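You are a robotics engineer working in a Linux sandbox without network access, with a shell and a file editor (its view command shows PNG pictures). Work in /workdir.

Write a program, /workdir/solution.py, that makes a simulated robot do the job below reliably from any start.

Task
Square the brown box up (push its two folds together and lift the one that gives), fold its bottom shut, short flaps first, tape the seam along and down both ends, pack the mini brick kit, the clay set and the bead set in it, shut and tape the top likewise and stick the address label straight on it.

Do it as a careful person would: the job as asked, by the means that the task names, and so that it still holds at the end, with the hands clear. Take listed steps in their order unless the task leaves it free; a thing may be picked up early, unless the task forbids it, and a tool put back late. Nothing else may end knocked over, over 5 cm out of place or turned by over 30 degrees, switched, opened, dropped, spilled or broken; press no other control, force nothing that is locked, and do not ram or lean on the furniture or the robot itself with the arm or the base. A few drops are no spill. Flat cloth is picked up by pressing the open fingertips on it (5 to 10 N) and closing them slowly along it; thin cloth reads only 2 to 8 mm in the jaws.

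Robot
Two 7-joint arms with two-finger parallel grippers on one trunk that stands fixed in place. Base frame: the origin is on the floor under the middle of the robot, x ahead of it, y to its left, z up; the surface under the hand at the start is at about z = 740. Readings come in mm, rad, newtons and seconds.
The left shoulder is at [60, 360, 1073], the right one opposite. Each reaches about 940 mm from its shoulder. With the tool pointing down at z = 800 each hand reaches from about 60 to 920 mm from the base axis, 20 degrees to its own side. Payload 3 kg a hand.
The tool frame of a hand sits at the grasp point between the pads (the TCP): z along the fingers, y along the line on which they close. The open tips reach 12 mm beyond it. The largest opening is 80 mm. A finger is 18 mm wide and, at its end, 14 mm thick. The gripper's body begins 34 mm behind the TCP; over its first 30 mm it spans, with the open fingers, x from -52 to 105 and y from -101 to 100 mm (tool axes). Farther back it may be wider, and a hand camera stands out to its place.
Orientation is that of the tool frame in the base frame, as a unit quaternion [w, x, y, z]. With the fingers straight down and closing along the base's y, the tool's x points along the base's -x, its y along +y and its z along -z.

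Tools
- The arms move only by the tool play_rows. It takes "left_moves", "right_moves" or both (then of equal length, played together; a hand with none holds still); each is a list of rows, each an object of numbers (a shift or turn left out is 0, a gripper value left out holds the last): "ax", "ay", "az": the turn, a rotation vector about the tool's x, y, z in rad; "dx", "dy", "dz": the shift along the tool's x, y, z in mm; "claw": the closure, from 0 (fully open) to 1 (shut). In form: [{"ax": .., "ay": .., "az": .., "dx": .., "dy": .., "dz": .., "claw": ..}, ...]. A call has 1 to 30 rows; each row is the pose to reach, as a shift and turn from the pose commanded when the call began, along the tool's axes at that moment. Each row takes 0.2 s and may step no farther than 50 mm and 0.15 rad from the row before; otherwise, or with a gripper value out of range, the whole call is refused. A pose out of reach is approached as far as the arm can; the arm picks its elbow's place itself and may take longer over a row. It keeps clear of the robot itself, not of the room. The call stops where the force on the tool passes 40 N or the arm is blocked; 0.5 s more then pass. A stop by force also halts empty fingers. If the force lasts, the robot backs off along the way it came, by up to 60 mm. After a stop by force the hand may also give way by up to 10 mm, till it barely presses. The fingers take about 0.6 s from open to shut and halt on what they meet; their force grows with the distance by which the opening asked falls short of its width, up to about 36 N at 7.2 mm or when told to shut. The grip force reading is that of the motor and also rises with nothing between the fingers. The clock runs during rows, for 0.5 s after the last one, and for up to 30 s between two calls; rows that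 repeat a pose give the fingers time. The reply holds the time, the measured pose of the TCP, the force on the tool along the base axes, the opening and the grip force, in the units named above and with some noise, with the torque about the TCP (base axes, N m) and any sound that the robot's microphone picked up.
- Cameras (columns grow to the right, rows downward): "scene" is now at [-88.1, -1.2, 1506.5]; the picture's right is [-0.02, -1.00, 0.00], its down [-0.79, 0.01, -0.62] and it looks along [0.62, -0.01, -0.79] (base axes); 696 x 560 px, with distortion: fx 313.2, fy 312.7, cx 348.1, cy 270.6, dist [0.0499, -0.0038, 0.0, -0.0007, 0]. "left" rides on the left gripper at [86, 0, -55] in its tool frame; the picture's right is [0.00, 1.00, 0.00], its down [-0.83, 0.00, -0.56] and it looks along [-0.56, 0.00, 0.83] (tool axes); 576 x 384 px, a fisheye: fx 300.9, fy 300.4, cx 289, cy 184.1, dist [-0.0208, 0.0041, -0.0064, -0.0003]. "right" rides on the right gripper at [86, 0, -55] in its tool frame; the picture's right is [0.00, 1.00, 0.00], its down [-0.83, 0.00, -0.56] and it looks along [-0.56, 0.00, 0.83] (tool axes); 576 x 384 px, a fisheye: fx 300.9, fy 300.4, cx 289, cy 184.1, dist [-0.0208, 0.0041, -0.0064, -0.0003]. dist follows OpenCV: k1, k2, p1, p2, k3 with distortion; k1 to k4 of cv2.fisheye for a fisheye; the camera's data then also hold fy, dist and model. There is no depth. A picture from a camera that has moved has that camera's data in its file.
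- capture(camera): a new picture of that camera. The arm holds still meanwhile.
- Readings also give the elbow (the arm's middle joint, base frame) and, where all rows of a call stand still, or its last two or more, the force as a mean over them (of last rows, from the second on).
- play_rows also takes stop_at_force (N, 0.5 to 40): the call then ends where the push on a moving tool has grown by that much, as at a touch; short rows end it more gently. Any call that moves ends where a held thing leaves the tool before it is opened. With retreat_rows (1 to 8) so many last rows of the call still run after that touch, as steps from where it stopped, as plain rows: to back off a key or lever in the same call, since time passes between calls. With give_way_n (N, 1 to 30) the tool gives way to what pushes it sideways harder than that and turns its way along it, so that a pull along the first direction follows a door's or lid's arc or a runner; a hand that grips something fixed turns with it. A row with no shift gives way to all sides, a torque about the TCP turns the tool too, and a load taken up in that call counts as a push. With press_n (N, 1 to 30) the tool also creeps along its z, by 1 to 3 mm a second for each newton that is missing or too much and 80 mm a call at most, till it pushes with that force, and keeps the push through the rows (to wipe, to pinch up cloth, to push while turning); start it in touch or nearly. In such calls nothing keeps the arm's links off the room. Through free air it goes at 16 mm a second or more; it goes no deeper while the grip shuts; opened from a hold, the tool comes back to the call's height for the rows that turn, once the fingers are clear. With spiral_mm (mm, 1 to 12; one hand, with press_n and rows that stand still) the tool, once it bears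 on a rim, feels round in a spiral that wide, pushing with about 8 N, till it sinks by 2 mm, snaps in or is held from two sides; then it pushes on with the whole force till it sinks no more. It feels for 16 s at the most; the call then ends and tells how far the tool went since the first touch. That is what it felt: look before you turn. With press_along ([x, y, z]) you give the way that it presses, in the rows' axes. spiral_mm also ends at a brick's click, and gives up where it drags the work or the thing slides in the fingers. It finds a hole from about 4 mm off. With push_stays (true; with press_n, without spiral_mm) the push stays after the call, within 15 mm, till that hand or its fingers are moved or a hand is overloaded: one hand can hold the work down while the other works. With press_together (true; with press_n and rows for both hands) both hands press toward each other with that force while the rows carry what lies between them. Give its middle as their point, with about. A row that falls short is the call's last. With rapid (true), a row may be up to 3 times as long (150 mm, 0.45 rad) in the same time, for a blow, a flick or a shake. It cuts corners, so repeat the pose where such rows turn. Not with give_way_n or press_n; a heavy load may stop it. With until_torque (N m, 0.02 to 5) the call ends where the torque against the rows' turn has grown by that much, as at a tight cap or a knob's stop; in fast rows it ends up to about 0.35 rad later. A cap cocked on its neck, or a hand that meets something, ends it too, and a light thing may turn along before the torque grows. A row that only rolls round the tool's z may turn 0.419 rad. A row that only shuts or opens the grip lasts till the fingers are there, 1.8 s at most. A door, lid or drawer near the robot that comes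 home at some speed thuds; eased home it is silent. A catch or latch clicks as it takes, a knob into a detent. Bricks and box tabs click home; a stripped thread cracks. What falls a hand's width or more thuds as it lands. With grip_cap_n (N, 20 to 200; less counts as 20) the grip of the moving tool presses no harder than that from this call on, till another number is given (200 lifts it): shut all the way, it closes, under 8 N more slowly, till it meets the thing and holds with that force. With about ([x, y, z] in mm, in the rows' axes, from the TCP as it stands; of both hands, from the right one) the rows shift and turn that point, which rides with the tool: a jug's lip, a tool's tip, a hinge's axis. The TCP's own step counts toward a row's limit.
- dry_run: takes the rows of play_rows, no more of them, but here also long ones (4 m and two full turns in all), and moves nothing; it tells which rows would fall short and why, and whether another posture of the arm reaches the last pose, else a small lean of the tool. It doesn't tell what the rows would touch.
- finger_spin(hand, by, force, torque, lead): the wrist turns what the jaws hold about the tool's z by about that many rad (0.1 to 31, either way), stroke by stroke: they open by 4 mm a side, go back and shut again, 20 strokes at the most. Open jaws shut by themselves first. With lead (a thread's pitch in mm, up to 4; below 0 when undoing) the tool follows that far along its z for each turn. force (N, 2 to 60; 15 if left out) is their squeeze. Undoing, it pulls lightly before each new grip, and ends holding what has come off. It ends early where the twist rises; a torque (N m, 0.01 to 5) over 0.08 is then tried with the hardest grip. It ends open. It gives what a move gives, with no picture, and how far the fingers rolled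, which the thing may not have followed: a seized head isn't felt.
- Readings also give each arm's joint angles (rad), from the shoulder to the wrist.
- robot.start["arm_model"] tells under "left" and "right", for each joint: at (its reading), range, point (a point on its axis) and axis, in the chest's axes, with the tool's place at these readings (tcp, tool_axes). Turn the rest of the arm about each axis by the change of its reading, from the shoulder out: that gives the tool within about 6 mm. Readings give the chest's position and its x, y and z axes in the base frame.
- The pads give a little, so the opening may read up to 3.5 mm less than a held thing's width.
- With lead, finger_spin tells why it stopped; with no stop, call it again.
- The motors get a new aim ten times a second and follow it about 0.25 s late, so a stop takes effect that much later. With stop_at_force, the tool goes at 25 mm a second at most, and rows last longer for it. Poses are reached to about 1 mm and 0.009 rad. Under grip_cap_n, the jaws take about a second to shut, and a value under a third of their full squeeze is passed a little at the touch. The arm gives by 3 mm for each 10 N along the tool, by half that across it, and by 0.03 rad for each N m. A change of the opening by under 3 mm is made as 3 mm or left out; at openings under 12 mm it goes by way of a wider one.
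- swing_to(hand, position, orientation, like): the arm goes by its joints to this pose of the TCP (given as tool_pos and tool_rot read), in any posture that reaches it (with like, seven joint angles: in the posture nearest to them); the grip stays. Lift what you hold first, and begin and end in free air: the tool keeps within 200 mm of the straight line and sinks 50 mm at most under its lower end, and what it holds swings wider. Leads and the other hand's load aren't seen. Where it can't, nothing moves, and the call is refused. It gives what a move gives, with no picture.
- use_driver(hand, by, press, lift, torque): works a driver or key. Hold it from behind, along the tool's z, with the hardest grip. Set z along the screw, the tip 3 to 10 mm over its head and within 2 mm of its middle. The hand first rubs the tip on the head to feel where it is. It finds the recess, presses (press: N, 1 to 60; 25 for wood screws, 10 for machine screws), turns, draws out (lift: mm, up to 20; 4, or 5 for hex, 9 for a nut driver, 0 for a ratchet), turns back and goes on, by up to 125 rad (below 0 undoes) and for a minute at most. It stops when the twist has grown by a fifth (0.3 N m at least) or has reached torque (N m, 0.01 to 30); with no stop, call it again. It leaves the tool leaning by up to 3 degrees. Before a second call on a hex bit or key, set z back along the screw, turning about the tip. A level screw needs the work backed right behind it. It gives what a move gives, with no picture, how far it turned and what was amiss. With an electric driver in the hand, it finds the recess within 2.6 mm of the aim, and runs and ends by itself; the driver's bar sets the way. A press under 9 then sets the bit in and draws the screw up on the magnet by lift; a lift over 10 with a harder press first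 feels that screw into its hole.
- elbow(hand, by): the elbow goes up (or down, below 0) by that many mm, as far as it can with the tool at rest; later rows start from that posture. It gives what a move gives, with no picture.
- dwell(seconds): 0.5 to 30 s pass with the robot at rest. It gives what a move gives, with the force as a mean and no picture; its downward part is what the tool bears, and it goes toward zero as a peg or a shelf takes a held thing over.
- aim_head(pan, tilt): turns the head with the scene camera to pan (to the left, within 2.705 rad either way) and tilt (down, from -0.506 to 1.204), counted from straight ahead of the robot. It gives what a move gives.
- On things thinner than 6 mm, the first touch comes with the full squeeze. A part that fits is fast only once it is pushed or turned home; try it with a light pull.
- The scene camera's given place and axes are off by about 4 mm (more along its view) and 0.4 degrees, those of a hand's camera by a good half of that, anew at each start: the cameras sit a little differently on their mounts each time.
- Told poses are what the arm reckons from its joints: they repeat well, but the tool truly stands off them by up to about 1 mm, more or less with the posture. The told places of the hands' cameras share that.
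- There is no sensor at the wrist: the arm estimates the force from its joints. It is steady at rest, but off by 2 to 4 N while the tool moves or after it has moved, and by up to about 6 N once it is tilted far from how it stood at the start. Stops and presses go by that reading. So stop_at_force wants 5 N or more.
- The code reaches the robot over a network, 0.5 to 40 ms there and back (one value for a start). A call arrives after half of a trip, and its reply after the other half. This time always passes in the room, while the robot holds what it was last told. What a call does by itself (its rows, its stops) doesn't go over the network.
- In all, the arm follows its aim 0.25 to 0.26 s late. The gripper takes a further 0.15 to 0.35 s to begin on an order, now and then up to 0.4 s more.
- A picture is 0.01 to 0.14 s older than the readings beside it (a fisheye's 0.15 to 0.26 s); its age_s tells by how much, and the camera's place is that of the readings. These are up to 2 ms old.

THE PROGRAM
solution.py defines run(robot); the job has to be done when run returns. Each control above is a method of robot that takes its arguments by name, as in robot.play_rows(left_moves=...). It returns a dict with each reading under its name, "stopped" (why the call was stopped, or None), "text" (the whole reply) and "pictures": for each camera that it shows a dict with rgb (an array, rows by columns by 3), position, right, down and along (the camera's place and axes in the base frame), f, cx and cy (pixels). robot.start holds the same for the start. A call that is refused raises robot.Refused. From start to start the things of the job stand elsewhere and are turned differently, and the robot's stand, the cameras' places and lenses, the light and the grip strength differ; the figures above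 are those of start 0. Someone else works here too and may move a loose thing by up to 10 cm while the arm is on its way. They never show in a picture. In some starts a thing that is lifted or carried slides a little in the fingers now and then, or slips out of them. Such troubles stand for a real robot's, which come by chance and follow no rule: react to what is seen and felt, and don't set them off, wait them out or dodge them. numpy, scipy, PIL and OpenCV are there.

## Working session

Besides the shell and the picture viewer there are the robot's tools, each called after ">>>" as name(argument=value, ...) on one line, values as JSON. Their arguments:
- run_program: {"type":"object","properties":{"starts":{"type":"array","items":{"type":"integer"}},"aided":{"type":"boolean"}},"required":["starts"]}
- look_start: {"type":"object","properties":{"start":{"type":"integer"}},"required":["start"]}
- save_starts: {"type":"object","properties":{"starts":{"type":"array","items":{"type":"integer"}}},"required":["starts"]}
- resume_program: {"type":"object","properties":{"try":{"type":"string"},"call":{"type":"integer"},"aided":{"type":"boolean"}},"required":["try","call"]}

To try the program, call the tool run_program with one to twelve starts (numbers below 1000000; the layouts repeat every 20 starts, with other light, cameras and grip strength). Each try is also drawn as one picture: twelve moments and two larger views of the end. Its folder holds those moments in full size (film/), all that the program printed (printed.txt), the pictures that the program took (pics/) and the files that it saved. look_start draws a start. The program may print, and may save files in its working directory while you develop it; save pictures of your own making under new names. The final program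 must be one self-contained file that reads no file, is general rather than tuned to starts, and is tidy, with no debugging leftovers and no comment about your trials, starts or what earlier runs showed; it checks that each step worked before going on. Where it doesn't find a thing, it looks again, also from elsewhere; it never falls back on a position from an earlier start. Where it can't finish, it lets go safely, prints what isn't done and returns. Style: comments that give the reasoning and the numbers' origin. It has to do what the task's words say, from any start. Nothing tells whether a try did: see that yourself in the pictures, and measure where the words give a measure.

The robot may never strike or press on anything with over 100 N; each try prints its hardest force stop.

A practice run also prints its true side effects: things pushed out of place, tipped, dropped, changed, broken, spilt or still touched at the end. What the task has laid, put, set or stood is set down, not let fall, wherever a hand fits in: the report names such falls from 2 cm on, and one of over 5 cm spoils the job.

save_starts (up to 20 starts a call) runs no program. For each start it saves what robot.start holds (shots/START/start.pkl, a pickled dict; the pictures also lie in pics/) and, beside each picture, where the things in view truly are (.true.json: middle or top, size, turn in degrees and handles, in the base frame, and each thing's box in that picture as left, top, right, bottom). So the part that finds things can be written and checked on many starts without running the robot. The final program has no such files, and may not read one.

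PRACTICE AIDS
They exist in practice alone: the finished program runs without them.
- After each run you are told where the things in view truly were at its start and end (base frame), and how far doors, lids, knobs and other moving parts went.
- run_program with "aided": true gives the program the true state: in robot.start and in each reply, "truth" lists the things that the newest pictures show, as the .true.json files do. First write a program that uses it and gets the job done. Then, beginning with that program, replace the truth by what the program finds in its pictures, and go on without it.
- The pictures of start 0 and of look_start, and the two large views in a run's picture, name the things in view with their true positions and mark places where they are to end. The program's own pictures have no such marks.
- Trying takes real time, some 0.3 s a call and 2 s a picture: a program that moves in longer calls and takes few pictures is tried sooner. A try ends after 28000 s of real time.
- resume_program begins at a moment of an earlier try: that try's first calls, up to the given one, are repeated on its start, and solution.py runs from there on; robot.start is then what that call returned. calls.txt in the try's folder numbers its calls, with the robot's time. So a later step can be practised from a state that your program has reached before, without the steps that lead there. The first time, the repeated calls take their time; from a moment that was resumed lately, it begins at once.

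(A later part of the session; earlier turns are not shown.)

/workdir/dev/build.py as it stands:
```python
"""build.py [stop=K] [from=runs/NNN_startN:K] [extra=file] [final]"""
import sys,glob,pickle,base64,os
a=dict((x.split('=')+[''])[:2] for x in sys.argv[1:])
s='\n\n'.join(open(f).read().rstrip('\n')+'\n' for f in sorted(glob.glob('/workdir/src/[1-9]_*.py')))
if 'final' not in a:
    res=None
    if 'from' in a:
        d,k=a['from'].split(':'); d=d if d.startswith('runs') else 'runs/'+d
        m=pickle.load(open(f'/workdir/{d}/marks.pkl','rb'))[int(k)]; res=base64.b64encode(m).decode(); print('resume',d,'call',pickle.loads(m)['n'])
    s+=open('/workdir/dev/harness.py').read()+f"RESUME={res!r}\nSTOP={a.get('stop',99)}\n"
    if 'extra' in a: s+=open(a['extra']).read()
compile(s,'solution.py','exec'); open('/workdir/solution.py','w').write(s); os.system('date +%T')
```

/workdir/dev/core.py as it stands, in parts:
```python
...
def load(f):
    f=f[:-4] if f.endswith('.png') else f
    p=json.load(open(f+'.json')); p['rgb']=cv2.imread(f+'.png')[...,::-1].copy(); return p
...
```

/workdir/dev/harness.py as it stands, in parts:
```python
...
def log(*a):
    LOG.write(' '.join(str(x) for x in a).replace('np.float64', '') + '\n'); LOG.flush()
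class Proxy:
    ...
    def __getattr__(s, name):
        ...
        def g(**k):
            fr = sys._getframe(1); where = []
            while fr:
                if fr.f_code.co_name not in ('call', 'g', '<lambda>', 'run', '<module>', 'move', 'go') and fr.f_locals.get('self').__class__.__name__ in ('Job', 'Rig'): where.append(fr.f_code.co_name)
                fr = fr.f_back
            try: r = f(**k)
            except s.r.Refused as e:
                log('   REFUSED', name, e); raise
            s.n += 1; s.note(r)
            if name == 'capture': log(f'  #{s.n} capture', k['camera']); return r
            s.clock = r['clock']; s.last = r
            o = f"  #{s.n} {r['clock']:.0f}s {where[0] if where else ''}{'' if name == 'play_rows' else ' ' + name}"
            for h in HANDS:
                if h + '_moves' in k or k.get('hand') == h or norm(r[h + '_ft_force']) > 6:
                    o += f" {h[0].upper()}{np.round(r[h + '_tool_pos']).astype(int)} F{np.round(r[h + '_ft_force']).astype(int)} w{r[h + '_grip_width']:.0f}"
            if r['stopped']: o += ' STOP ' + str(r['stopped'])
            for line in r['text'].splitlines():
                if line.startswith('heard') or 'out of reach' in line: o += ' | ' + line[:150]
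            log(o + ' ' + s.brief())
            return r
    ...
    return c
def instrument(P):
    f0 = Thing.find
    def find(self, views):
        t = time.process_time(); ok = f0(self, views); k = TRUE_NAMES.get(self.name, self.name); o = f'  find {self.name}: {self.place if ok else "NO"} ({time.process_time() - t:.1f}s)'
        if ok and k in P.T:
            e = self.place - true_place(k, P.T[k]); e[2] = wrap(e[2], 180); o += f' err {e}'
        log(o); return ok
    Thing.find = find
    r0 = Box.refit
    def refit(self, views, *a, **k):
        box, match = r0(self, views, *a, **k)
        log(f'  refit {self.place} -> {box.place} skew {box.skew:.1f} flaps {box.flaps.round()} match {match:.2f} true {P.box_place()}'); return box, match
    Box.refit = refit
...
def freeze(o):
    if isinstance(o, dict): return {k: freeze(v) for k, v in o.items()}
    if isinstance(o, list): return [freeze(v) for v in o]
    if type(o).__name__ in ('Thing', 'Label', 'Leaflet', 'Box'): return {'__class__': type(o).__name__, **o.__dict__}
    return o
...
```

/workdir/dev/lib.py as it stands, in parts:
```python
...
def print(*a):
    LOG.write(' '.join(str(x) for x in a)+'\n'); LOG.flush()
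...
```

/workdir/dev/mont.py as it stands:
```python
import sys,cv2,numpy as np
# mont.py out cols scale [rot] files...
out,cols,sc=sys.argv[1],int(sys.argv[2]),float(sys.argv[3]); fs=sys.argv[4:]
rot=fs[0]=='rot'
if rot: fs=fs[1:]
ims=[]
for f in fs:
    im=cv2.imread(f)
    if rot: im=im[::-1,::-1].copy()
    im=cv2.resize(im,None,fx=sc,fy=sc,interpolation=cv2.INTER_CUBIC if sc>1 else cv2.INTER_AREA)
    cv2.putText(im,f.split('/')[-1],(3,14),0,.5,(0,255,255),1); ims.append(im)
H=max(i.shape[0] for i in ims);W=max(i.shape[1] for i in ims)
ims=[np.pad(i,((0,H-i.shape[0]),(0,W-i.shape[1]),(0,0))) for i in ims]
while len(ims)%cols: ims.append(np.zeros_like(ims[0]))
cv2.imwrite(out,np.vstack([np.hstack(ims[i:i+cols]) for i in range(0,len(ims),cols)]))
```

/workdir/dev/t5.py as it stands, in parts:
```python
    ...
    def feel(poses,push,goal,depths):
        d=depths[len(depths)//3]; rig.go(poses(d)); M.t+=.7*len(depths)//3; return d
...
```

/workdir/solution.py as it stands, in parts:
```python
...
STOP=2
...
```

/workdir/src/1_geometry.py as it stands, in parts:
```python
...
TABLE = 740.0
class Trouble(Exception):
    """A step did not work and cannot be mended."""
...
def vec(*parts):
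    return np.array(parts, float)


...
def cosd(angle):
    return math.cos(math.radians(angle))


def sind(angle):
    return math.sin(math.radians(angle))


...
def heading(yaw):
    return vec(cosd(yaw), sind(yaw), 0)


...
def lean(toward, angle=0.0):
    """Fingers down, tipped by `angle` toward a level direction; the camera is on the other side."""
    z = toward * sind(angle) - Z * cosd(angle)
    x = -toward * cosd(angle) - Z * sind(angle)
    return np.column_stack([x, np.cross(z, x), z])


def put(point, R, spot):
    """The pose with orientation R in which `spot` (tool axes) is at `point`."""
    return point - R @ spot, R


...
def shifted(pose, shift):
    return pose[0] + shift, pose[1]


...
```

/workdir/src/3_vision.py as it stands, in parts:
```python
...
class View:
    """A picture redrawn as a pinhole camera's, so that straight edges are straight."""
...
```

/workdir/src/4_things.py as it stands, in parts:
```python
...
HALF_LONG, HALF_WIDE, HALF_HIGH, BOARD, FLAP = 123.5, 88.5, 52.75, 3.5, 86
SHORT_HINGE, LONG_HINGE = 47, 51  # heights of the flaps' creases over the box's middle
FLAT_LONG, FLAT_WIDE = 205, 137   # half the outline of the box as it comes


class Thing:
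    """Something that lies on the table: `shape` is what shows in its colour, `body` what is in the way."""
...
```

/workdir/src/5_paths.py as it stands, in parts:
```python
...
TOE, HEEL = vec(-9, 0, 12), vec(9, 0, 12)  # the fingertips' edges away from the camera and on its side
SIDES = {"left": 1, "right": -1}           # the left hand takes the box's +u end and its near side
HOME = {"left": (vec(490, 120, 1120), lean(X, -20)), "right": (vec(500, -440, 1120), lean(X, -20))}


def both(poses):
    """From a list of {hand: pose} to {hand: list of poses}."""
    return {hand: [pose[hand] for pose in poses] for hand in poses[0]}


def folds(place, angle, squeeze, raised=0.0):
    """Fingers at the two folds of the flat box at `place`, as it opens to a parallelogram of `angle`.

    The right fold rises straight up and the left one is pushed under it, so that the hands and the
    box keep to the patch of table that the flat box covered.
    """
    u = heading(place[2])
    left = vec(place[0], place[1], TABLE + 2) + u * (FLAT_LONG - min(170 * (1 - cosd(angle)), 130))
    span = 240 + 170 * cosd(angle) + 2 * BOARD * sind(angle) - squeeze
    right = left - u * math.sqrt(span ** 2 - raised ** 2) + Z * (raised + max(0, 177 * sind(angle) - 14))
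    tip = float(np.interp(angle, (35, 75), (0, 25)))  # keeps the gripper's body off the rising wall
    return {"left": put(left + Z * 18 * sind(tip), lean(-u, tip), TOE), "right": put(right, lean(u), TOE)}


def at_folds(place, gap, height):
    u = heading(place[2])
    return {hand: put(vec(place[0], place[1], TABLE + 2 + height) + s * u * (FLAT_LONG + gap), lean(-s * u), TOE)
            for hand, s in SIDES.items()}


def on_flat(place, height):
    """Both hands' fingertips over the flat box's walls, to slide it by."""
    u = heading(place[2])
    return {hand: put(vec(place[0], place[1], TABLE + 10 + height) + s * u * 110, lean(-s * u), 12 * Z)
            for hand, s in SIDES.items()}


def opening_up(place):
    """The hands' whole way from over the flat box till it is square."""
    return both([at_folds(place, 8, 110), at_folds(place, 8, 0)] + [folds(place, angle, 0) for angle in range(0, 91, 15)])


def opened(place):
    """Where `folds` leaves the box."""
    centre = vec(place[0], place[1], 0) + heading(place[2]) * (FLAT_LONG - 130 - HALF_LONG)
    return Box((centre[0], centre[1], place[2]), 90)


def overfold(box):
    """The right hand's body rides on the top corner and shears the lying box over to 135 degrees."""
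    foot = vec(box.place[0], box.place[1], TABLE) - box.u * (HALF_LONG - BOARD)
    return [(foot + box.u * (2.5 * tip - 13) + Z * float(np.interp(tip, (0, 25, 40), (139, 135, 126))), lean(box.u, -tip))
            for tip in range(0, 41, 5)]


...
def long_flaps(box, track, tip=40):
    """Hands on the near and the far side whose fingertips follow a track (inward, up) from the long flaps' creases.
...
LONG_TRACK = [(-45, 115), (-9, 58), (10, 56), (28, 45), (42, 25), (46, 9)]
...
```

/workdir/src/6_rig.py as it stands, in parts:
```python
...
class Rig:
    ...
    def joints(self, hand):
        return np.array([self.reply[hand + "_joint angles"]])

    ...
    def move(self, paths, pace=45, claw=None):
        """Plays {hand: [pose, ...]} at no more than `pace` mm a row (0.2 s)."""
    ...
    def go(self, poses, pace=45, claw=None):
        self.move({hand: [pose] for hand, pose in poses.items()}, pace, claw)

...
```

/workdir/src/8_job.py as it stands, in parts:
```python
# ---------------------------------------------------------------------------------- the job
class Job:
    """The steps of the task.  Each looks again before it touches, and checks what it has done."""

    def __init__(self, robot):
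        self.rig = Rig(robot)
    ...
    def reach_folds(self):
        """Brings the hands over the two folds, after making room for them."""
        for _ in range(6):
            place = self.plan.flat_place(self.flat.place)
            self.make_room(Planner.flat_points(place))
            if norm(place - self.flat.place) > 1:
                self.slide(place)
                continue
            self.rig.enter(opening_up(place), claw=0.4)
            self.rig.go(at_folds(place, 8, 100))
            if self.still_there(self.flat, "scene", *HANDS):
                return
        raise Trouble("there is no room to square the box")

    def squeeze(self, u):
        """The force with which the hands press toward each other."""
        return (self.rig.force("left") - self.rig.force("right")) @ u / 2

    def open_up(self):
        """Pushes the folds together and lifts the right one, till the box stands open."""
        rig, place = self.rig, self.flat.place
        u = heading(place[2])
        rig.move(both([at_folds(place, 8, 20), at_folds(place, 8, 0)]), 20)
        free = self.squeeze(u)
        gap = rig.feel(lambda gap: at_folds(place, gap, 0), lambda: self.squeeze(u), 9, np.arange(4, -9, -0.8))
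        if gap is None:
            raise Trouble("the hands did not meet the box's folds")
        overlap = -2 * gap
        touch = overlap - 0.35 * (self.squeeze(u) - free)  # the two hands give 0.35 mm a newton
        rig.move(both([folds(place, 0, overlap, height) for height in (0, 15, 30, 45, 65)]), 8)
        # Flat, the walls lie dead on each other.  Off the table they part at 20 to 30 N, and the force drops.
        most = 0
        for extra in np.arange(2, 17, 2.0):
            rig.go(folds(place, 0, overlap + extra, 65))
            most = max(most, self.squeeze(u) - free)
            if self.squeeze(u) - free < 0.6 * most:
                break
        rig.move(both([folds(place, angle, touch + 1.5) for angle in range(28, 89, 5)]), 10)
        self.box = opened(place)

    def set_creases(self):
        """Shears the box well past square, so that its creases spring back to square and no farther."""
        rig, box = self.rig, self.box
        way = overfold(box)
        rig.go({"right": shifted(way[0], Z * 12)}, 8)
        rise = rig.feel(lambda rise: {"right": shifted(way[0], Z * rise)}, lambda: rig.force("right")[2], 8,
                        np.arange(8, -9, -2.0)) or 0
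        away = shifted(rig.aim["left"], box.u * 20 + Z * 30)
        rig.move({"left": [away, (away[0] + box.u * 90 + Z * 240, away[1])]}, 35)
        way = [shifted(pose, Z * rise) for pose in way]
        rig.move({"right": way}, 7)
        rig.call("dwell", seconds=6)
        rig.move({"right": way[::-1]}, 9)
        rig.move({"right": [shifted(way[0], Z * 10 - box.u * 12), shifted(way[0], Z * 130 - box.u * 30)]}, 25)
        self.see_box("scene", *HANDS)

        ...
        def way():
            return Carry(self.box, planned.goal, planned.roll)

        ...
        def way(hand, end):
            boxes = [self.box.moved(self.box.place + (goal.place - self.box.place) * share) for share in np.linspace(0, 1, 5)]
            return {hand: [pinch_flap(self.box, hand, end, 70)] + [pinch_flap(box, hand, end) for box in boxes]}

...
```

```bash
cd /workdir; python - <<'E'
p='src/5_paths.py'; s=open(p).read()
a=s.index('def folds('); b=s.index('def on_flat(')
s=s[:a]+'''def folds(place, angle=FLAT_ANGLE, squeeze=0.0, height=0.0):
    """Fingers at the two folds of the flat box at `place`, as it opens to a parallelogram of `angle`.

    A push on a board's outer corner holds the box shut, one on the crease opens it.  So the left
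    fingers lean forward and put their edge on the crease, 3.5 mm over the table, and the right ones
    lean back, off the lower corner.  The right fold rises straight up and the left one is pushed under
    it, so that the hands and the box keep to the patch of table that the flat box covered.
    """
    u = heading(place[2])
    left = vec(place[0], place[1], TABLE + height) + u * (FLAT_LONG - min(170 * (1 - cosd(angle)), 130) - squeeze / 2)
    tip = float(np.interp(angle, (35, 75), (8, 25)))  # keeps the gripper's body off the rising wall
    back, below = (float(np.interp(angle, (10, 45, 90), values)) for values in ((10, 0, 0), (7, 7, 12)))
    span = 240 + 170 * cosd(angle) + 2 * BOARD * sind(angle) + 10 * sind(back) - squeeze
    return {"left": put(left + Z * (0.7 + 18 * sind(tip)), lean(-u, tip), TOE),
            "right": put(left - u * span + Z * (BOARD + 170 * sind(angle) - below), lean(u, -back), TOE)}


'''+s[b:]
s=s.replace("both([at_folds(place, 8, 110), at_folds(place, 8, 0)] + [folds(place, angle, 0) for angle in range(0, 91, 15)])","both([folds(place, squeeze=-16, height=height) for height in (110, 0)] + [folds(place, angle) for angle in range(15, 91, 15)])")
open(p,'w').write(s)
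p='src/4_things.py'; s=open(p).read()
s=s.replace("FLAT_LONG, FLAT_WIDE = 205, 137   # half the outline of the box as it comes\n","FLAT_LONG, FLAT_WIDE = 205, 137   # half the outline of the box as it comes\nFLAT_ANGLE = 2.2                  # and the angle between its walls then\n")
open(p,'w').write(s)
p='src/8_job.py'; s=open(p).read()
s=s.replace("self.rig.go(at_folds(place, 8, 100))","self.rig.go(folds(place, squeeze=-16, height=100))")
a=s.index('    def open_up('); b=s.index('    def set_creases(')
s=s[:a]+'''    def open_up(self):
        """Pushes the folds together and lifts the right one, till the box stands open."""
        rig, place = self.rig, self.flat.place
        u = heading(place[2])
        for force in (24, 30, 33):
            rig.move(both([folds(place, squeeze=-16, height=height) for height in (20, 0)]), 25)
            free = self.squeeze(u)
            overlap = rig.feel(lambda overlap: folds(place, squeeze=overlap), lambda: self.squeeze(u), 8, np.arange(-2, 21, 3.0))
            if overlap is None:
                raise Trouble("the hands did not meet the box's folds")
            touch = overlap - GIVE * (self.squeeze(u) - free)
            rig.go(folds(place, 7, touch + GIVE * 10), 6)
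            rig.go(folds(place, 7, touch + GIVE * force), 4)  # the walls part at 13 to 24 N
            rig.move(both([folds(place, 14, touch + GIVE * 17), folds(place, 21, touch + GIVE * 10)]), 7)
            # A box that has only tilted is 6 mm longer than one that has opened, which adds 10 N.
            if self.squeeze(u) - free < 15:
                break
            rig.move(both([folds(place, squeeze=touch + 3), folds(place, squeeze=-16)]), 8)
        else:
            raise Trouble("the box's folds did not give")
        rig.move(both([folds(place, angle, touch + np.interp(angle, (21, 45), (6, 1.5))) for angle in range(28, 89, 5)]), 10)
        self.box = opened(place)

'''+s[b:]
s=s.replace('''# ---------------------------------------------------------------------------------- the job
''','''# ---------------------------------------------------------------------------------- the job
GIVE = 0.62  # mm by which the two hands together give way to each newton between them


''')
open(p,'w').write(s)
E
python dev/mont.py /tmp/m.png 3 0.75 runs/021_start2/pics/005_scene.png runs/021_start2/pics/006_left.png runs/021_start2/pics/007_right.png
```

```text
(no output)
```

View /tmp/m.png

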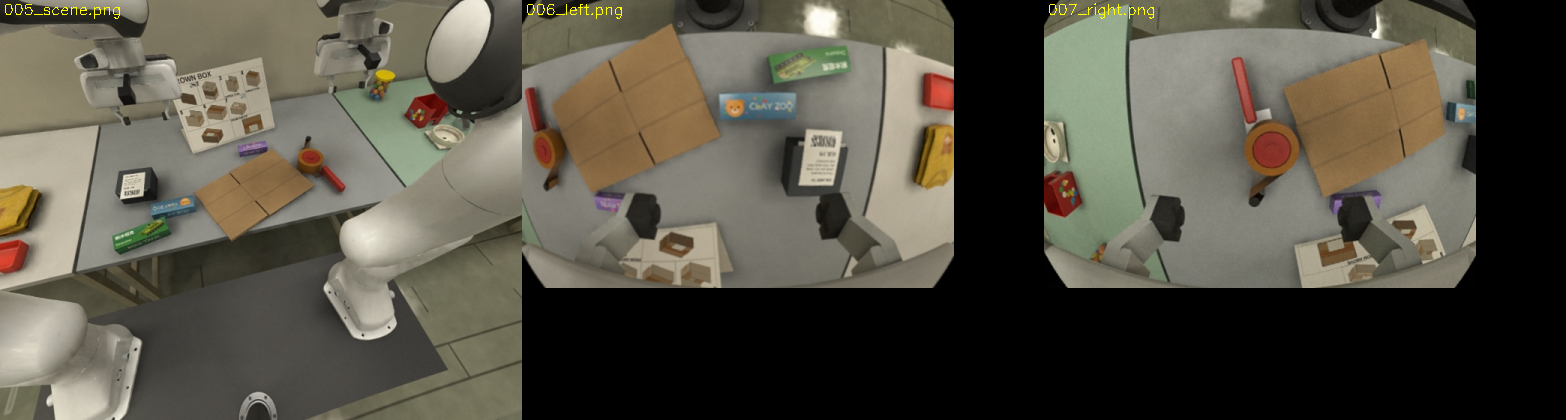

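```bash
cd /workdir; python - <<'E'
p='dev/harness.py'; s=open(p).read()
s=s.replace('''def instrument(P):
    f0 = Thing.find
    def find(self, views):
        t = time.process_time(); ok''','''RECORD = open('record.pkl', 'wb')
def record(*a): pickle.dump(a, RECORD); RECORD.flush()
def instrument(P):
    v0 = View.__init__
    def init(self, pic, balls, cast=None):
        v0(self, pic, balls, cast); self.n = P.n; record('view', P.n, {k: v for k, v in pic.items() if k != 'rgb'}, balls, cast)
    View.__init__ = init
    f0 = Thing.find
    def find(self, views):
        record('find', self.name, self.place, [v.n for v in views], dict(P.T))
        t = time.process_time(); ok''')
s=s.replace('''        box, match = r0(self, views, *a, **k)
''','''        record('refit', freeze(self), [v.n for v in views], a, k, dict(P.T))
        box, match = r0(self, views, *a, **k)
''')
open(p,'w').write(s)
E
python dev/build.py stop=7; cat dev/t1.py | head -40
```

```text
20:57:34
exec(open('/workdir/dev/cal.py').read().split("if __name__")[0])
import time
ims=[]; L={}
for n in range(20):
    t0=time.time(); Vs=startviews(n); T=truths(n); vs=list(Vs.values()); o=f'{n:2d}'
    th={'brown box':Thing('flat','brown',[brick((-205,205),(-137,137),(0,9))]),'mini brick kit':set_of('brick kit'),'clay set':set_of('clay set'),'bead set':set_of('bead set'),'address label':Label(),'red tape gun':Thing('gun','red',GUN_RED,GUN_BODY),'box leaflet':Leaflet()}
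    for k,t in th.items():
        ok=t.find(vs); g=T.get(k)
        if not ok: o+=f' | {k[-5:]} NONE'; continue
        if g is None: o+=f' | ({t.place[0]:.0f},{t.place[1]:.0f},{t.place[2]:.0f})'; continue
        c=vec(*g['centre'][:2],g['yaw'])
        if k=='brown box': c[:2]+=85*heading(c[2])[:2]
        if k=='box leaflet': c[2]+=90; c[:2]-=92*heading(c[2])[:2]
        if k=='address label': c[2]+=90
        e=t.place-c; o+=f' | {e[0]:4.1f} {e[1]:4.1f} {wrap(e[2],180):4.1f}'
    e=table_edge(Vs['scene']); print(o,f'edge {e[0][0]:.0f} {yaw_of(e[1]):.0f}',f'{time.time()-t0:.1f}s'); L[n]=({t.name:t.place for t in th.values()},e)
    im=show(Vs['scene'],[placed(t.shape,t.place) for t in th.values() if t.place is not None]); p=Vs['scene'].pixels(np.array([e[0]+s*500*np.cross(Z,e[1]) for s in(1,-1)])).astype(int); cv2.line(im,tuple(p[0].tolist()),tuple(p[1].tolist()),(0,0,255)); ims.append(im[120:400,230:630])
pickle.dump(L,open('/workdir/dev/layouts.pkl','wb')); cv2.imwrite('/workdir/m.png',tile(ims,4))
```

>>> run_program(starts=[7,0], aided=true)

```text
start 7: the program ran to its end; ended at 20 s after 20 calls; force stops 1, the hardest at 40 N; side effects: order box right is still touched; order box left is still touched; picture: runs/024_start7/film.png
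truly, at the start (base frame, mm): brown box middle [470.0, -155.0, 742.0], turned -90.0 degrees; mini brick kit middle [314.0, 197.0, 760.0], turned 87.0 degrees; brown box inside top [425.0, -155.0, 828.0], turned -90.0 degrees; clay set middle [426.0, 196.0, 760.0], turned -67.0 degrees; bead set middle [692.0, -53.0, 757.0], turned 8.0 degrees; address label middle [570.0, 120.0, 815.0], turned -90.0 degrees; label feeder middle [596.0, 120.0, 777.0], turned -90.0 degrees; brown box back top flap middle [564.0, -325.0, 752.0], turned to 0.0 degrees (shut 90.0, open 0.0); brown box front top flap middle [564.0, -155.0, 742.0], turned to 0.0 degrees (shut 90.0, open 0.0); brown box left top flap middle [560.0, -120.0, 749.0], turned to 0.0 degrees (shut 90.0, open 0.0); brown box back wall middle [470.0, -325.0, 752.0], turned to 178.0 degrees (shut 90.0, open 0.0); brown box left wall middle [470.0, -120.0, 749.0], turned to 2.0 degrees (shut 90.0, open 0.0); brown box back bottom flap middle [376.0, -325.0, 752.0], turned to 0.0 degrees (shut 90.0, open 0.0); brown box front bottom flap middle [376.0, -155.0, 742.0], turned to 0.0 degrees (shut 90.0, open 0.0); brown box left bottom flap middle [380.0, -120.0, 749.0], turned to 0.0 degrees (shut 90.0, open 0.0); box leaflet middle [869.0, -260.0, 873.0], turned -90.0 degrees
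truly, at the end (base frame, mm): brown box middle [469.0, -165.0, 750.0], turned -90.0 degrees; mini brick kit middle [314.0, 197.0, 760.0], turned 87.0 degrees; brown box inside top [425.0, -160.0, 836.0], turned -90.0 degrees; clay set middle [426.0, 196.0, 760.0], turned -67.0 degrees; bead set middle [692.0, -53.0, 757.0], turned 8.0 degrees; address label middle [570.0, 120.0, 815.0], turned -90.0 degrees; brown box left wall middle [469.0, -126.0, 770.0], turned to 13.2 degrees (shut 90.0, open 0.0); brown box right wall middle [469.0, -367.0, 782.0], turned to 13.2 degrees (shut 90.0, open 0.0); brown box left top flap middle [559.0, -126.0, 770.0], turned to 0.0 degrees (shut 90.0, open 0.0); brown box left bottom flap middle [379.0, -126.0, 770.0], turned to 0.0 degrees (shut 90.0, open 0.0); brown box back wall middle [469.0, -328.0, 803.0], turned to 166.8 degrees (shut 90.0, open 0.0); brown box right top flap middle [559.0, -367.0, 782.0], turned to -0.0 degrees (shut 90.0, open 0.0); brown box right bottom flap middle [379.0, -367.0, 782.0], turned to -0.0 degrees (shut 90.0, open 0.0); red tape gun middle [479.0, -596.0, 769.0], turned 10.0 degrees; brown box back top flap middle [563.0, -328.0, 803.0], turned to 0.0 degrees (shut 90.0, open 0.0); brown box back bottom flap middle [375.0, -328.0, 803.0], turned to 0.0 degrees (shut 90.0, open 0.0)
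truly, parts that move: brown box back top flap turns from 90 (shut) to 0 (open) degrees: 0 at the start, 0 to 0 on the way, 0 at the end; brown box front top flap turns from 90 (shut) to 0 (open) degrees: 0 at the start, 0 to 0 on the way, 0 at the end; brown box left top flap turns from 90 (shut) to 0 (open) degrees: 0 at the start, 0 to 0 on the way, 0 at the end; brown box back wall turns from 90 (shut) to 0 (open) degrees: 178 at the start, 162.3 to 178 on the way, 166.8 at the end; brown box left wall turns from 90 (shut) to 0 (open) degrees: 2 at the start, 2 to 17.7 on the way, 13.2 at the end; brown box back bottom flap turns from 90 (shut) to 0 (open) degrees: 0 at the start, 0 to 0 on the way, 0 at the end; brown box front bottom flap turns from 90 (shut) to 0 (open) degrees: 0 at the start, 0 to 0 on the way, 0 at the end; brown box left bottom flap turns from 90 (shut) to 0 (open) degrees: 0 at the start, 0 to 0 on the way, 0 at the end
FAILED at 2 open the box up: Stopped('stopped in row 2 (left hand): the force on the tool passed its limit at 40 N (the readings are from after the stop); the commanded pose is now the measured one')

start 0: the program ran to its end; ended at 44 s after 40 calls; force stops 1, the hardest at 40 N; side effects: order box right is still touched; order box left is still touched; picture: runs/024_start0/film.png
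truly, at the start (base frame, mm): brown box middle [470.0, -155.0, 742.0], turned -90.0 degrees; mini brick kit middle [347.0, 144.0, 760.0], turned 100.0 degrees; brown box inside top [425.0, -155.0, 828.0], turned -90.0 degrees; clay set middle [611.0, 2.0, 760.0], turned -175.0 degrees; bead set middle [677.0, -171.0, 757.0], turned 130.0 degrees; address label middle [570.0, 120.0, 815.0], turned -90.0 degrees; label feeder middle [596.0, 120.0, 777.0], turned -90.0 degrees; brown box back wall middle [470.0, -325.0, 752.0], turned to 178.0 degrees (shut 90.0, open 0.0); brown box left wall middle [470.0, -120.0, 749.0], turned to 2.0 degrees (shut 90.0, open 0.0); brown box back bottom flap middle [376.0, -325.0, 752.0], turned to 0.0 degrees (shut 90.0, open 0.0); brown box back top flap middle [564.0, -325.0, 752.0], turned to 0.0 degrees (shut 90.0, open 0.0); brown box front bottom flap middle [376.0, -155.0, 742.0], turned to 0.0 degrees (shut 90.0, open 0.0); brown box front top flap middle [564.0, -155.0, 742.0], turned to 0.0 degrees (shut 90.0, open 0.0); brown box left bottom flap middle [380.0, -120.0, 749.0], turned to 0.0 degrees (shut 90.0, open 0.0); brown box left top flap middle [560.0, -120.0, 749.0], turned to 0.0 degrees (shut 90.0, open 0.0)
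truly, at the end (base frame, mm): brown box middle [471.0, -179.0, 744.0], turned -91.0 degrees; mini brick kit middle [347.0, 144.0, 760.0], turned 100.0 degrees; brown box inside top [426.0, -177.0, 830.0], turned -91.0 degrees; clay set middle [611.0, 2.0, 760.0], turned -175.0 degrees; bead set middle [677.0, -171.0, 757.0], turned 130.0 degrees; address label middle [570.0, 120.0, 815.0], turned -90.0 degrees; brown box left wall middle [471.0, -134.0, 784.0], turned to 26.3 degrees (shut 90.0, open 0.0); brown box right wall middle [469.0, -375.0, 785.0], turned to 26.2 degrees (shut 90.0, open 0.0); brown box left top flap middle [561.0, -135.0, 784.0], turned to 0.0 degrees (shut 90.0, open 0.0); brown box back wall middle [469.0, -330.0, 825.0], turned to 153.8 degrees (shut 90.0, open 0.0); brown box left bottom flap middle [381.0, -133.0, 784.0], turned to 0.0 degrees (shut 90.0, open 0.0); brown box right top flap middle [559.0, -376.0, 785.0], turned to -0.0 degrees (shut 90.0, open 0.0); brown box right bottom flap middle [379.0, -374.0, 785.0], turned to -0.0 degrees (shut 90.0, open 0.0); red tape gun middle [479.0, -596.0, 769.0], turned 10.0 degrees; brown box back top flap middle [563.0, -331.0, 825.0], turned to 0.0 degrees (shut 90.0, open 0.0); brown box front top flap middle [565.0, -180.0, 744.0], turned to 0.1 degrees (shut 90.0, open 0.0)
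truly, parts that move: brown box back wall turns from 90 (shut) to 0 (open) degrees: 178 at the start, 153.8 to 178 on the way, 153.8 at the end; brown box left wall turns from 90 (shut) to 0 (open) degrees: 2 at the start, 2 to 26.3 on the way, 26.3 at the end; brown box back bottom flap turns from 90 (shut) to 0 (open) degrees: 0 at the start, 0 to 0 on the way, 0 at the end; brown box back top flap turns from 90 (shut) to 0 (open) degrees: 0 at the start, 0 to 0 on the way, 0 at the end; brown box front bottom flap turns from 90 (shut) to 0 (open) degrees: 0 at the start, 0 to 0 on the way, 0 at the end; brown box front top flap turns from 90 (shut) to 0 (open) degrees: 0 at the start, 0 to 0.1 on the way, 0.1 at the end; brown box left bottom flap turns from 90 (shut) to 0 (open) degrees: 0 at the start, 0 to 0 on the way, 0 at the end; brown box left top flap turns from 90 (shut) to 0 (open) degrees: 0 at the start, 0 to 0 on the way, 0 at the end
FAILED at 2 open the box up: Stopped('stopped in row 4 (left hand): the force on the tool passed its limit at 40 N (the readings are from after the stop); the commanded pose is now the measured one')
```

```bash
cd /workdir; cat > dev/lg.sh <<'E'
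#!/bin/bash
# lg.sh run fromstep [tostep]
awk -v a="== $2 " -v b="== ${3:-999} " 'index($0,a)==1{p=1} index($0,b)==1{p=0} p' /workdir/runs/$1/log.txt | grep -v -E "capture|^  File|^    |Traceback|cpu" | sed 's/STOP.*/STOP/; s/  */ /g; s/\[ /[/g' | cut -c1-${W:-170}
E
chmod +x dev/lg.sh; dev/lg.sh 024_start7 2; dev/lg.sh 024_start0 2
```

```text
== 2 open the box up (call 11, 11s)
 #12 13s open_up L[469 -16 754] F[0 0 0] w48 R[470 -462 756] F[-1 0 1] w48 box[470 -155 742] y-90 w2 b0,-0,0,0 t0,-0,0,0 
 #13 13s feel L[469 -23 753] F[1 1 0] w48 R[470 -454 757] F[0 0 2] w48 
 #14 14s feel L[469 -25 753] F[0 0 1] w48 R[471 -453 757] F[0 -1 1] w48 
 #15 15s feel L[469 -25 753] F[0 4 2] w48 R[470 -453 757] F[0 -4 1] w48 box[469 -155 742] y-90 w2 b0,-0,0,0 t0,-0,0,0 
 #16 15s feel L[470 -25 753] F[-1 9 2] w48 R[470 -453 757] F[0 -8 0] w48 box[470 -155 742] y-90 w2 b0,-0,0,0 t0,-0,0,0 
 #17 16s open_up L[470 -26 753] F[-1 9 2] w48 R[470 -453 771] F[-1 -9 -1] w48 box[470 -156 746] y-90 w2 b0,-0,0,0 t0,-0,0,0 
 #18 17s open_up L[470 -26 753] F[-2 18 5] w48 R[470 -452 771] F[0 -20 1] w48 box[470 -156 742] y-90 w7 b0,-0,0,0 t0,-0,0,0 
 #19 19s open_up L[470 -35 753] F[0 10 4] w48 R[471 -454 810] F[0 -9 0] w48 box[470 -165 744] y-90 w18 b0,-0,0,0 t0,-0,0,0 
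 #20 20s open_up L[469 -36 753] F[-5 5 5] w48 R[470 -456 816] F[-1 -4 1] w48 STOP
<run_path>.Stopped: stopped in row 2 (left hand): the force on the tool passed its limit at 40 N (the readings are from after the stop); the commanded pose is now the mea

== end (call 20, 20s)
== 2 open the box up (call 31, 34s)
 #32 36s open_up L[476 -20 755] F[-1 0 1] w48 R[470 -465 756] F[0 0 0] w48 
 #33 37s feel L[476 -27 754] F[-1 2 2] w48 R[470 -459 756] F[0 0 -1] w48 box[471 -157 742] y-90 w2 b0,-0,0,0 t0,-0,0,0 
 #34 37s feel L[475 -28 754] F[0 2 0] w48 R[471 -456 756] F[0 0 0] w48 box[471 -158 742] y-91 w2 b0,-0,0,0 t0,-0,0,0 
 #35 38s feel L[476 -28 754] F[0 5 2] w48 R[470 -456 756] F[0 -3 2] w48 
 #36 39s feel L[476 -28 754] F[-1 8 2] w48 R[470 -456 756] F[-1 -8 2] w48 
 #37 40s open_up L[476 -29 754] F[-2 12 3] w48 R[470 -456 770] F[-1 -9 -1] w48 box[471 -159 746] y-91 w2 b0,-0,0,0 t0,-0,0,0 
 #38 41s open_up L[476 -29 754] F[-2 22 6] w48 R[470 -456 770] F[-1 -19 0] w48 box[471 -159 742] y-91 w7 b0,-0,0,0 t0,-0,0,0 
 #39 43s open_up L[476 -40 754] F[-1 11 1] w48 R[470 -457 811] F[1 -6 -1] w48 box[471 -170 742] y-91 w20 b0,-0,0,0 t0,-0,0,0 
 #40 44s open_up L[476 -49 754] F[-1 5 -1] w48 R[470 -460 831] F[1 -3 1] w48 STOP
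<run_path>.Stopped: stopped in row 4 (left hand): the force on the tool passed its limit at 40 N (the readings are from after the stop); the commanded pose is now the mea

== end (call 40, 44s)
```

```bash
cd /workdir; python - <<'E'
p='src/5_paths.py'; s=open(p).read()
s=s.replace('''    it, so that the hands and the box keep to the patch of table that the flat box covered.
    """
    u = heading(place[2])
''','''    it, so that the hands and the box keep to the patch of table that the flat box covered.  Meanwhile
    it is held just off the table, on which it would wedge.
    """
    u = heading(place[2])
    height += np.interp(angle, (7, 14, 45, 90), (0, 4, 4, 0))
''')
open(p,'w').write(s)
E
python dev/build.py from=024_start7:2 stop=7
```

```text
21:01:01
resume runs/024_start7 call 11
```

>>> resume_program(try="runs/024_start7", call=11, aided=true)

```text
start 7: the program ran to its end; ended at 117 s after 77 calls; force stops 0; side effects: none; picture: runs/025_start7/film.png
truly, at the start (base frame, mm): brown box middle [470.0, -155.0, 742.0], turned -90.0 degrees; mini brick kit middle [314.0, 197.0, 760.0], turned 87.0 degrees; brown box inside top [425.0, -155.0, 828.0], turned -90.0 degrees; clay set middle [426.0, 196.0, 760.0], turned -67.0 degrees; bead set middle [692.0, -53.0, 757.0], turned 8.0 degrees; address label middle [570.0, 120.0, 815.0], turned -90.0 degrees; label feeder middle [596.0, 120.0, 777.0], turned -90.0 degrees; brown box back top flap middle [564.0, -325.0, 752.0], turned to 0.0 degrees (shut 90.0, open 0.0); brown box front top flap middle [564.0, -155.0, 742.0], turned to 0.0 degrees (shut 90.0, open 0.0); brown box left top flap middle [560.0, -120.0, 749.0], turned to 0.0 degrees (shut 90.0, open 0.0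); brown box back wall middle [470.0, -325.0, 752.0], turned to 178.0 degrees (shut 90.0, open 0.0); brown box left wall middle [470.0, -120.0, 749.0], turned to 2.0 degrees (shut 90.0, open 0.0); brown box back bottom flap middle [376.0, -325.0, 752.0], turned to 0.0 degrees (shut 90.0, open 0.0); brown box front bottom flap middle [376.0, -155.0, 742.0], turned to 0.0 degrees (shut 90.0, open 0.0); brown box left bottom flap middle [380.0, -120.0, 749.0], turned to 0.0 degrees (shut 90.0, open 0.0); box leaflet middle [869.0, -260.0, 873.0], turned -90.0 degrees
truly, at the end (base frame, mm): brown box middle [348.0, -157.0, 876.0], turned -112.0 degrees; mini brick kit middle [314.0, 197.0, 760.0], turned 87.0 degrees; clay set middle [426.0, 196.0, 760.0], turned -67.0 degrees; bead set middle [692.0, -53.0, 757.0], turned 8.0 degrees; address label middle [570.0, 120.0, 815.0], turned -90.0 degrees; brown box front bottom flap middle [348.0, -157.0, 970.0], turned to 0.2 degrees (shut 90.0, open 0.0); brown box back bottom flap middle [509.0, -222.0, 970.0], turned to 0.0 degrees (shut 90.0, open 0.0); brown box back wall middle [509.0, -222.0, 876.0], turned to 90.6 degrees (shut 90.0, open 0.0); brown box right wall middle [384.0, -303.0, 876.0], turned to 89.4 degrees (shut 90.0, open 0.0); brown box left bottom flap middle [457.0, -116.0, 921.0], turned to 93.5 degrees (shut 90.0, open 0.0); brown box front top flap middle [348.0, -157.0, 783.0], turned to 0.5 degrees (shut 90.0, open 0.0); brown box back top flap middle [508.0, -222.0, 783.0], turned to 0.8 degrees (shut 90.0, open 0.0); brown box right top flap middle [384.0, -303.0, 787.0], turned to -0.0 degrees (shut 90.0, open 0.0); box leaflet middle [869.0, -260.0, 873.0], turned -90.0 degrees; red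 tape gun middle [479.0, -596.0, 769.0], turned 10.0 degrees
truly, parts that move: brown box back top flap turns from 90 (shut) to 0 (open) degrees: 0 at the start, 0 to 1.3 on the way, 0.8 at the end; brown box front top flap turns from 90 (shut) to 0 (open) degrees: 0 at the start, 0 to 0.5 on the way, 0.5 at the end; brown box left top flap turns from 90 (shut) to 0 (open) degrees: 0 at the start, 0 to 0 on the way, -0 at the end; brown box back wall turns from 90 (shut) to 0 (open) degrees: 178 at the start, 46 to 178 on the way, 90.6 at the end; brown box left wall turns from 90 (shut) to 0 (open) degrees: 2 at the start, 2 to 134 on the way, 89.4 at the end; brown box back bottom flap turns from 90 (shut) to 0 (open) degrees: 0 at the start, 0 to 0 on the way, 0 at the end; brown box front bottom flap turns from 90 (shut) to 0 (open) degrees: 0 at the start, 0 to 0.2 on the way, 0.2 at the end; brown box left bottom flap turns from 90 (shut) to 0 (open) degrees: 0 at the start, 0 to 164.6 on the way, 93.5 at the end
FAILED at 6 fold the bottom's long flaps: Stopped('a pose was out of reach')
```

```bash
cd /workdir; dev/lg.sh 025_start7 2
```

```text
== 2 open the box up (call 11, 11s)
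 #12 13s open_up L[469 -16 754] F[0 0 1] w48 R[470 -461 757] F[0 1 0] w48 box[470 -155 742] y-90 w2 b0,-0,0,0 t0,-0,0,0 
 #13 13s feel L[469 -23 754] F[0 0 0] w48 R[470 -455 757] F[-1 -1 2] w48 
 #14 14s feel L[469 -24 754] F[1 0 2] w48 R[470 -453 757] F[0 -1 1] w48 
 #15 15s feel L[470 -25 753] F[1 2 2] w48 R[470 -453 757] F[-1 -4 2] w48 
 #16 15s feel L[470 -25 753] F[1 8 4] w48 R[470 -453 757] F[-2 -8 1] w48 box[469 -155 742] y-90 w2 b0,-0,0,0 t0,-0,0,0 
 #17 16s open_up L[470 -26 753] F[-1 8 2] w48 R[470 -453 771] F[-1 -9 0] w48 box[470 -156 746] y-90 w2 b0,-0,0,0 t0,-0,0,0 
 #18 17s open_up L[470 -26 753] F[-2 20 5] w48 R[470 -453 771] F[0 -19 1] w48 box[470 -156 742] y-90 w7 b0,-0,0,0 t0,-0,0,0 
 #19 19s open_up L[470 -36 756] F[-1 6 0] w48 R[470 -454 814] F[-1 -8 0] w48 box[469 -167 745] y-90 w21 b0,-0,0,0 t0,-0,0,0 
 #20 25s open_up L[469 -152 755] F[0 5 1] w48 R[470 -425 915] F[-1 -6 0] w48 box[469 -314 762] y-90 w90 b0,-0,0,0 t0,-0,0,0 
== 3 square the box (call 20, 25s)
 #21 26s set_creases R[470 -421 892] F[-1 -5 2] w48 box[469 -319 744] y-90 w103 b0,-0,0,0 t0,-0,0,0 
 #22 27s feel R[470 -422 888] F[-1 -4 0] w48 box[469 -320 744] y-90 w104 b0,-0,0,0 t0,-0,0,0 
 #23 27s feel R[470 -421 886] F[-1 -3 2] w48 box[469 -321 744] y-90 w105 b0,-0,0,0 t0,-0,0,0 
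 #24 28s feel R[470 -421 884] F[-1 -3 1] w48 
 #25 29s feel R[470 -421 882] F[-1 -3 1] w48 box[469 -322 744] y-90 w106 b0,-0,0,0 t0,-0,0,0 
 #26 30s feel R[470 -421 880] F[0 -4 2] w48 
 #27 30s feel R[470 -422 878] F[0 -6 2] w48 
 #28 31s feel R[470 -421 876] F[0 -4 3] w48 box[469 -323 744] y-90 w107 b0,-0,0,0 t0,-0,0,0 
 #29 32s feel R[470 -421 873] F[-1 -6 2] w48 box[469 -324 745] y-90 w108 b0,-0,0,0 t0,-0,0,0 
 #30 32s feel R[470 -422 872] F[-2 -4 1] w48 
 #31 35s set_creases L[469 -43 1025] F[1 0 3] w48 box[469 -263 742] y-90 w84 b0,-0,0,0 t0,-0,0,0 
 #32 39s set_creases R[470 -321 867] F[0 -1 3] w48 box[469 -289 742] y-91 w134 b0,-0,0,0 t0,-0,0,0 
 #33 45s set_creases dwell box[469 -289 742] y-91 w134 b0,-0,0,0 t-0,-0,0,0 
 #34 49s set_creases R[470 -421 880] F[0 -1 0] w48 box[469 -290 742] y-91 w92 b0,-0,0,0 t-0,-0,0,0 
 #35 51s set_creases R[470 -451 1010] F[-1 -1 -2] w48 box[469 -290 742] y-91 w89 b-0,-0,0,0 t-0,-0,0,0 
 refit [470. -287.9 90.2] -> [469.1 -291.6 89.1] skew 0.7 flaps [-1. -0. -0. -0. -0. 1. -1. 2.] match 0.90 true [469. -292. 828.5 -91. 0. ]
== 4 turn its bottom up (call 38, 51s)
 #39 54s enter L[469 -43 1130] F[0 0 1] w48 R[470 -451 1130] F[0 0 -1] w48 
 #40 56s enter R[450 -475 1131] F[0 -1 -2] w30 
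 #41 58s swing swing_to L[456 -108 1130] F[0 2 2] w48 
 #42 59s enter L[456 -108 1130] F[0 2 2] w30 R[450 -475 1131] F[0 -1 -2] w30 
 #43 61s approach L[455 -108 975] F[0 1 2] w30 R[449 -474 976] F[-1 -1 -1] w30 
 refit [469.1 -291.6 89.1] -> [470.4 -290.2 89.8] skew 1.3 flaps [-0. -0. 2. -1. 2. 1. -1. 0.] match 0.73 true [469. -292. 828.5 -91. 0. ]
 #47 63s carry L[455 -144 866] F[0 1 0] w30 R[454 -437 866] F[0 -2 -1] w30 
 #48 64s feel L[455 -147 866] F[0 0 3] w30 R[454 -432 866] F[-1 -2 -2] w30 
 #49 64s feel L[455 -149 866] F[1 1 2] w30 R[454 -432 866] F[-1 -2 -2] w30 
 #50 65s feel L[454 -151 866] F[3 1 1] w30 R[453 -430 867] F[-1 -2 -1] w30 box[469 -289 742] y-91 w89 b-0,-0,0,0 t-0,-0,0,0 
 #51 66s feel L[455 -152 866] F[0 1 1] w30 R[454 -429 866] F[-1 -2 -2] w30 
 #52 66s feel L[455 -152 866] F[0 6 2] w30 R[453 -429 866] F[-1 -6 -1] w30 box[469 -291 742] y-91 w90 b-0,-0,0,0 t-0,-0,0,0 
 #53 67s feel L[456 -152 866] F[0 8 2] w30 R[453 -428 866] F[-1 -9 -2] w30 box[469 -292 742] y-91 w91 b-0,-0,0,0 t-0,-0,0,0 
 #54 68s feel L[456 -152 866] F[1 12 2] w30 R[453 -428 867] F[-2 -11 -2] w30 box[469 -293 742] y-91 w91 b-0,-0,0,0 t-0,-0,0,0 
 #55 70s carry L[456 -152 1032] F[1 12 0] w30 R[453 -429 1034] F[0 -11 -3] w30 box[468 -294 908] y-91 w91 b-0,-0,0,0 t-0,-0,0,0 
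 #56 74s carry L[517 -75 904] F[4 8 1] w30 R[413 -332 905] F[-5 -12 -3] w30 box[348 -159 891] y-112 w92 b-0,-0,0,0 t-0,-0,0,0 
 #57 75s feel L[517 -76 898] F[5 7 2] w30 R[414 -332 898] F[-5 -12 -4] w30 box[349 -159 884] y-112 w91 b-0,-0,0,0 t-0,-0,0,0 
 #58 76s feel L[518 -76 896] F[4 8 1] w30 R[414 -332 896] F[-6 -10 -4] w30 box[349 -158 882] y-112 w91 b-0,-0,0,0 t-0,-0,0,0 
 #59 76s feel L[518 -76 894] F[3 10 1] w30 R[414 -332 895] F[-5 -11 -3] w30 box[349 -159 881] y-112 w91 b-0,-0,0,0 t-0,-0,0,0 
 #60 77s feel L[517 -75 893] F[3 7 4] w30 R[414 -332 893] F[-6 -10 -5] w30 box[349 -158 878] y-112 w91 b-0,-0,0,0 t-0,-0,0,0 
 #61 78s feel L[518 -76 892] F[3 5 7] w30 R[414 -332 891] F[-5 -12 -2] w30 box[350 -158 877] y-112 w90 b-0,-0,0,0 t-0,-0,1,0 
 #62 78s feel L[518 -76 890] F[3 4 8] w30 R[413 -332 890] F[-4 -13 1] w30 box[350 -158 876] y-112 w90 b-0,-0,0,0 t-0,-0,1,0 
 #63 80s carry L[521 -64 889] F[0 -5 1] w30 R[408 -344 890] F[-1 -1 -4] w30 box[349 -157 876] y-112 w90 b-0,-0,0,0 t-0,-0,1,0 
 #64 82s carry L[534 -34 1002] F[-1 -4 2] w30 R[395 -375 1002] F[-1 -1 -4] w30 
 refit [430. -190. 68.] -> [426.2 -186.1 67.3] skew -0.4 flaps [1. 1. 4. -2. 1. 1. 7. 3.] match 0.75 true [429.5 -190. 876. -112. 90. ]
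== 5 fold the bottom's short flaps (call 67, 82s)
 #68 83s enter L[534 -34 1130] F[0 -4 1] w30 R[395 -375 1131] F[-1 -1 -5] w30 
 #69 86s swing swing_to L[502 -5 1130] F[0 -1 0] w30 
 #70 89s swing swing_to R[350 -366 1130] F[-1 0 0] w30 
 #71 90s enter L[502 -5 1130] F[-1 -2 1] w80 R[350 -367 1130] F[-1 -1 0] w80 
 #72 91s approach L[502 -5 1060] F[1 -2 -1] w80 R[351 -367 1060] F[1 0 1] w80 
 refit [426.2 -186.1 67.3] -> [428.5 -189.9 68. ] skew 0.4 flaps [0. 1. 3. -0. 0. 1. 7. 1.] match 0.73 true [429.5 -190. 876. -112. 90. ]
 #76 93s fold_short_flaps L[498 -19 990] F[-1 0 0] w80 R[359 -361 990] F[-1 0 1] w80 box[349 -157 876] y-112 w90 b2,1,0,0 t-0,-0,1,0 
 #77 100s fold_short_flaps L[485 -50 902] F[-2 -4 5] w80 R[372 -330 902] F[0 4 3] w80 box[349 -157 876] y-112 w89 b164,164,0,0 t-0,-0,1,0 
 #78 102s fold_short_flaps dwell L[485 -50 902] F[-1 -4 5] w80 box[349 -157 876] y-112 w89 b165,164,0,0 t-0,-0,1,0 
 #79 104s fold_short_flaps L[481 -60 995] F[0 -1 1] w80 R[375 -320 995] F[-2 0 -1] w80 box[348 -157 876] y-112 w89 b94,94,0,0 t-0,-0,1,0 
== 6 fold the bottom's long flaps (call 79, 104s)
 #80 106s enter L[482 -59 1130] F[0 -1 -1] w80 R[375 -321 1130] F[0 -1 -1] w80 
 #81 111s enter R[542 -300 1130] F[0 -1 -2] w24 
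 #82 114s swing swing_to L[270 -191 1130] F[-2 2 -2] w80 
 #83 115s enter L[270 -191 1130] F[-2 2 -2] w24 R[542 -301 1130] F[-1 0 0] w24 
 #84 116s approach L[270 -191 1046] F[1 1 2] w24 R[542 -301 1045] F[-1 -2 -2] w24 
 refit [428.5 -189.9 68. ] -> [429.1 -193.4 68.7] skew 3.6 flaps [95. 95. 1. 0. -4. 1. 4. 2.] match 0.63 true [428.5 -189.5 876. -112. 90. ]
 #88 117s fold_bottom_long_flaps L[270 -190 1046] F[1 1 2] w24 R[544 -303 1046] F[-1 0 -2] w24 | left hand out of reach, approached as far as the arm can: row 1 (row 1: t
<run_path>.Stopped: a pose was out of reach

== end (call 88, 117s)
```

```bash
cd /workdir; grep "#88" runs/025_start7/log.txt; sed -i 's/line\[:150\]/line[:420]/' dev/harness.py; python - <<'E'
p='/workdir/src/5_paths.py'; s=open(p).read()
s=s.replace("tip = float(np.interp(angle, (35, 75), (8, 25)))","tip = float(np.interp(angle, (35, 70), (8, 28)))")
s=s.replace("(7, 14, 45, 90), (0, 4, 4, 0))","(7, 14, 45, OPEN_ANGLE), (0, 4, 4, 0))")
s=s.replace("(10, 45, 90), values","(10, 45, OPEN_ANGLE), values")
s=s.replace("for angle in range(15, 91, 15)])","for angle in range(18, OPEN_ANGLE + 1, 15)])")
s=s.replace('''def both(poses):''','''OPEN_ANGLE = 78                            # any farther, and the rising wall would meet the left gripper's body


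def both(poses):''').replace("lean(X, -20))}\n\n\nOPEN","lean(X, -20))}\nOPEN")
s=s.replace('''    return [(foot + box.u * (2.5 * tip - 13) + Z * float(np.interp(tip, (0, 25, 40), (139, 135, 126))), lean(box.u, -tip))
            for tip in range(0, 41, 5)]''','''    track = [(-13 - 170 * cosd(angle), 170 * sind(angle) - 31, 0) for angle in (OPEN_ANGLE, 84)]
    track += [(2.5 * tip - 13, np.interp(tip, (0, 25, 40), (139, 135, 126)), tip) for tip in range(0, 41, 5)]
    return [(foot + box.u * along + Z * up, lean(box.u, -tip)) for along, up, tip in track]''')
open(p,'w').write(s)
p='/workdir/src/8_job.py'; s=open(p).read()
s=s.replace("for angle in range(28, 89, 5)]), 10)","for angle in range(28, OPEN_ANGLE + 1, 5)]), 10)")
s=s.replace('''        rig.move({"right": way[::-1]}, 9)
        rig.move({"right": [shifted(way[0], Z * 10 - box.u * 12), shifted(way[0], Z * 130 - box.u * 30)]}, 25)''','''        rig.move({"right": way[:1:-1]}, 9)
        rig.move({"right": [shifted(way[2], Z * 10 - box.u * 12), shifted(way[2], Z * 130 - box.u * 30)]}, 25)''')
open(p,'w').write(s)
E
cat > dev/x1.py <<'E'
def after(job,P):
    rig=job.rig; poses=long_flaps(job.box,LONG_TRACK)
    log(rig.joints('left'),rig.joints('right'))
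    log(P.last['text'])
E
python - <<'E'
exec(open('/workdir/dev/core.py').read())
m=pickle.load(open('/workdir/runs/025_start7/marks.pkl','rb')); s=pickle.loads(m[6]); print(s['last']['left_joint angles'])
E
grep -h -o "out of reach.*" runs/*/log.txt runs/*/printed.txt | cut -c1-330 | sort | uniq | head
```

```text
  #88 117s fold_bottom_long_flaps L[ 270 -190 1046] F[1 1 2] w24 R[ 544 -303 1046] F[-1  0 -2] w24 | left hand out of reach, approached as far as the arm can: row 1 (row 1: the arm would meet the other arm; short by 6.0 mm and 0.017 rad) 
[-1.6, -0.307, 2.335, 1.983, 0.265, 0.96, 0.216]
out of reach
out of reach")
out of reach')
out of reach, approached as far as the arm can: row 1 (row 1: joint 5, 6 at its end (1 is at the sh']
out of reach, approached as far as the arm can: row 1 (row 1: the arm is stretched; short by 3.0 mm ']
out of reach, approached as far as the arm can: row 1 (row 1: the arm is stretched; short by 5.0 mm ']
out of reach, approached as far as the arm can: row 1 (row 1: the arm is stretched; short by 6.0 mm ']
out of reach, approached as far as the arm can: row 1 (row 1: the arm is stretched; short by 7.0 mm ']
out of reach, approached as far as the arm can: row 1 (row 1: the arm would meet the other arm; short by 6.0 mm and 0.017 rad) 
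out of reach, approached as far as the arm can: row 12 (row 12: the arm is stretched; short by 11.0 ']
```

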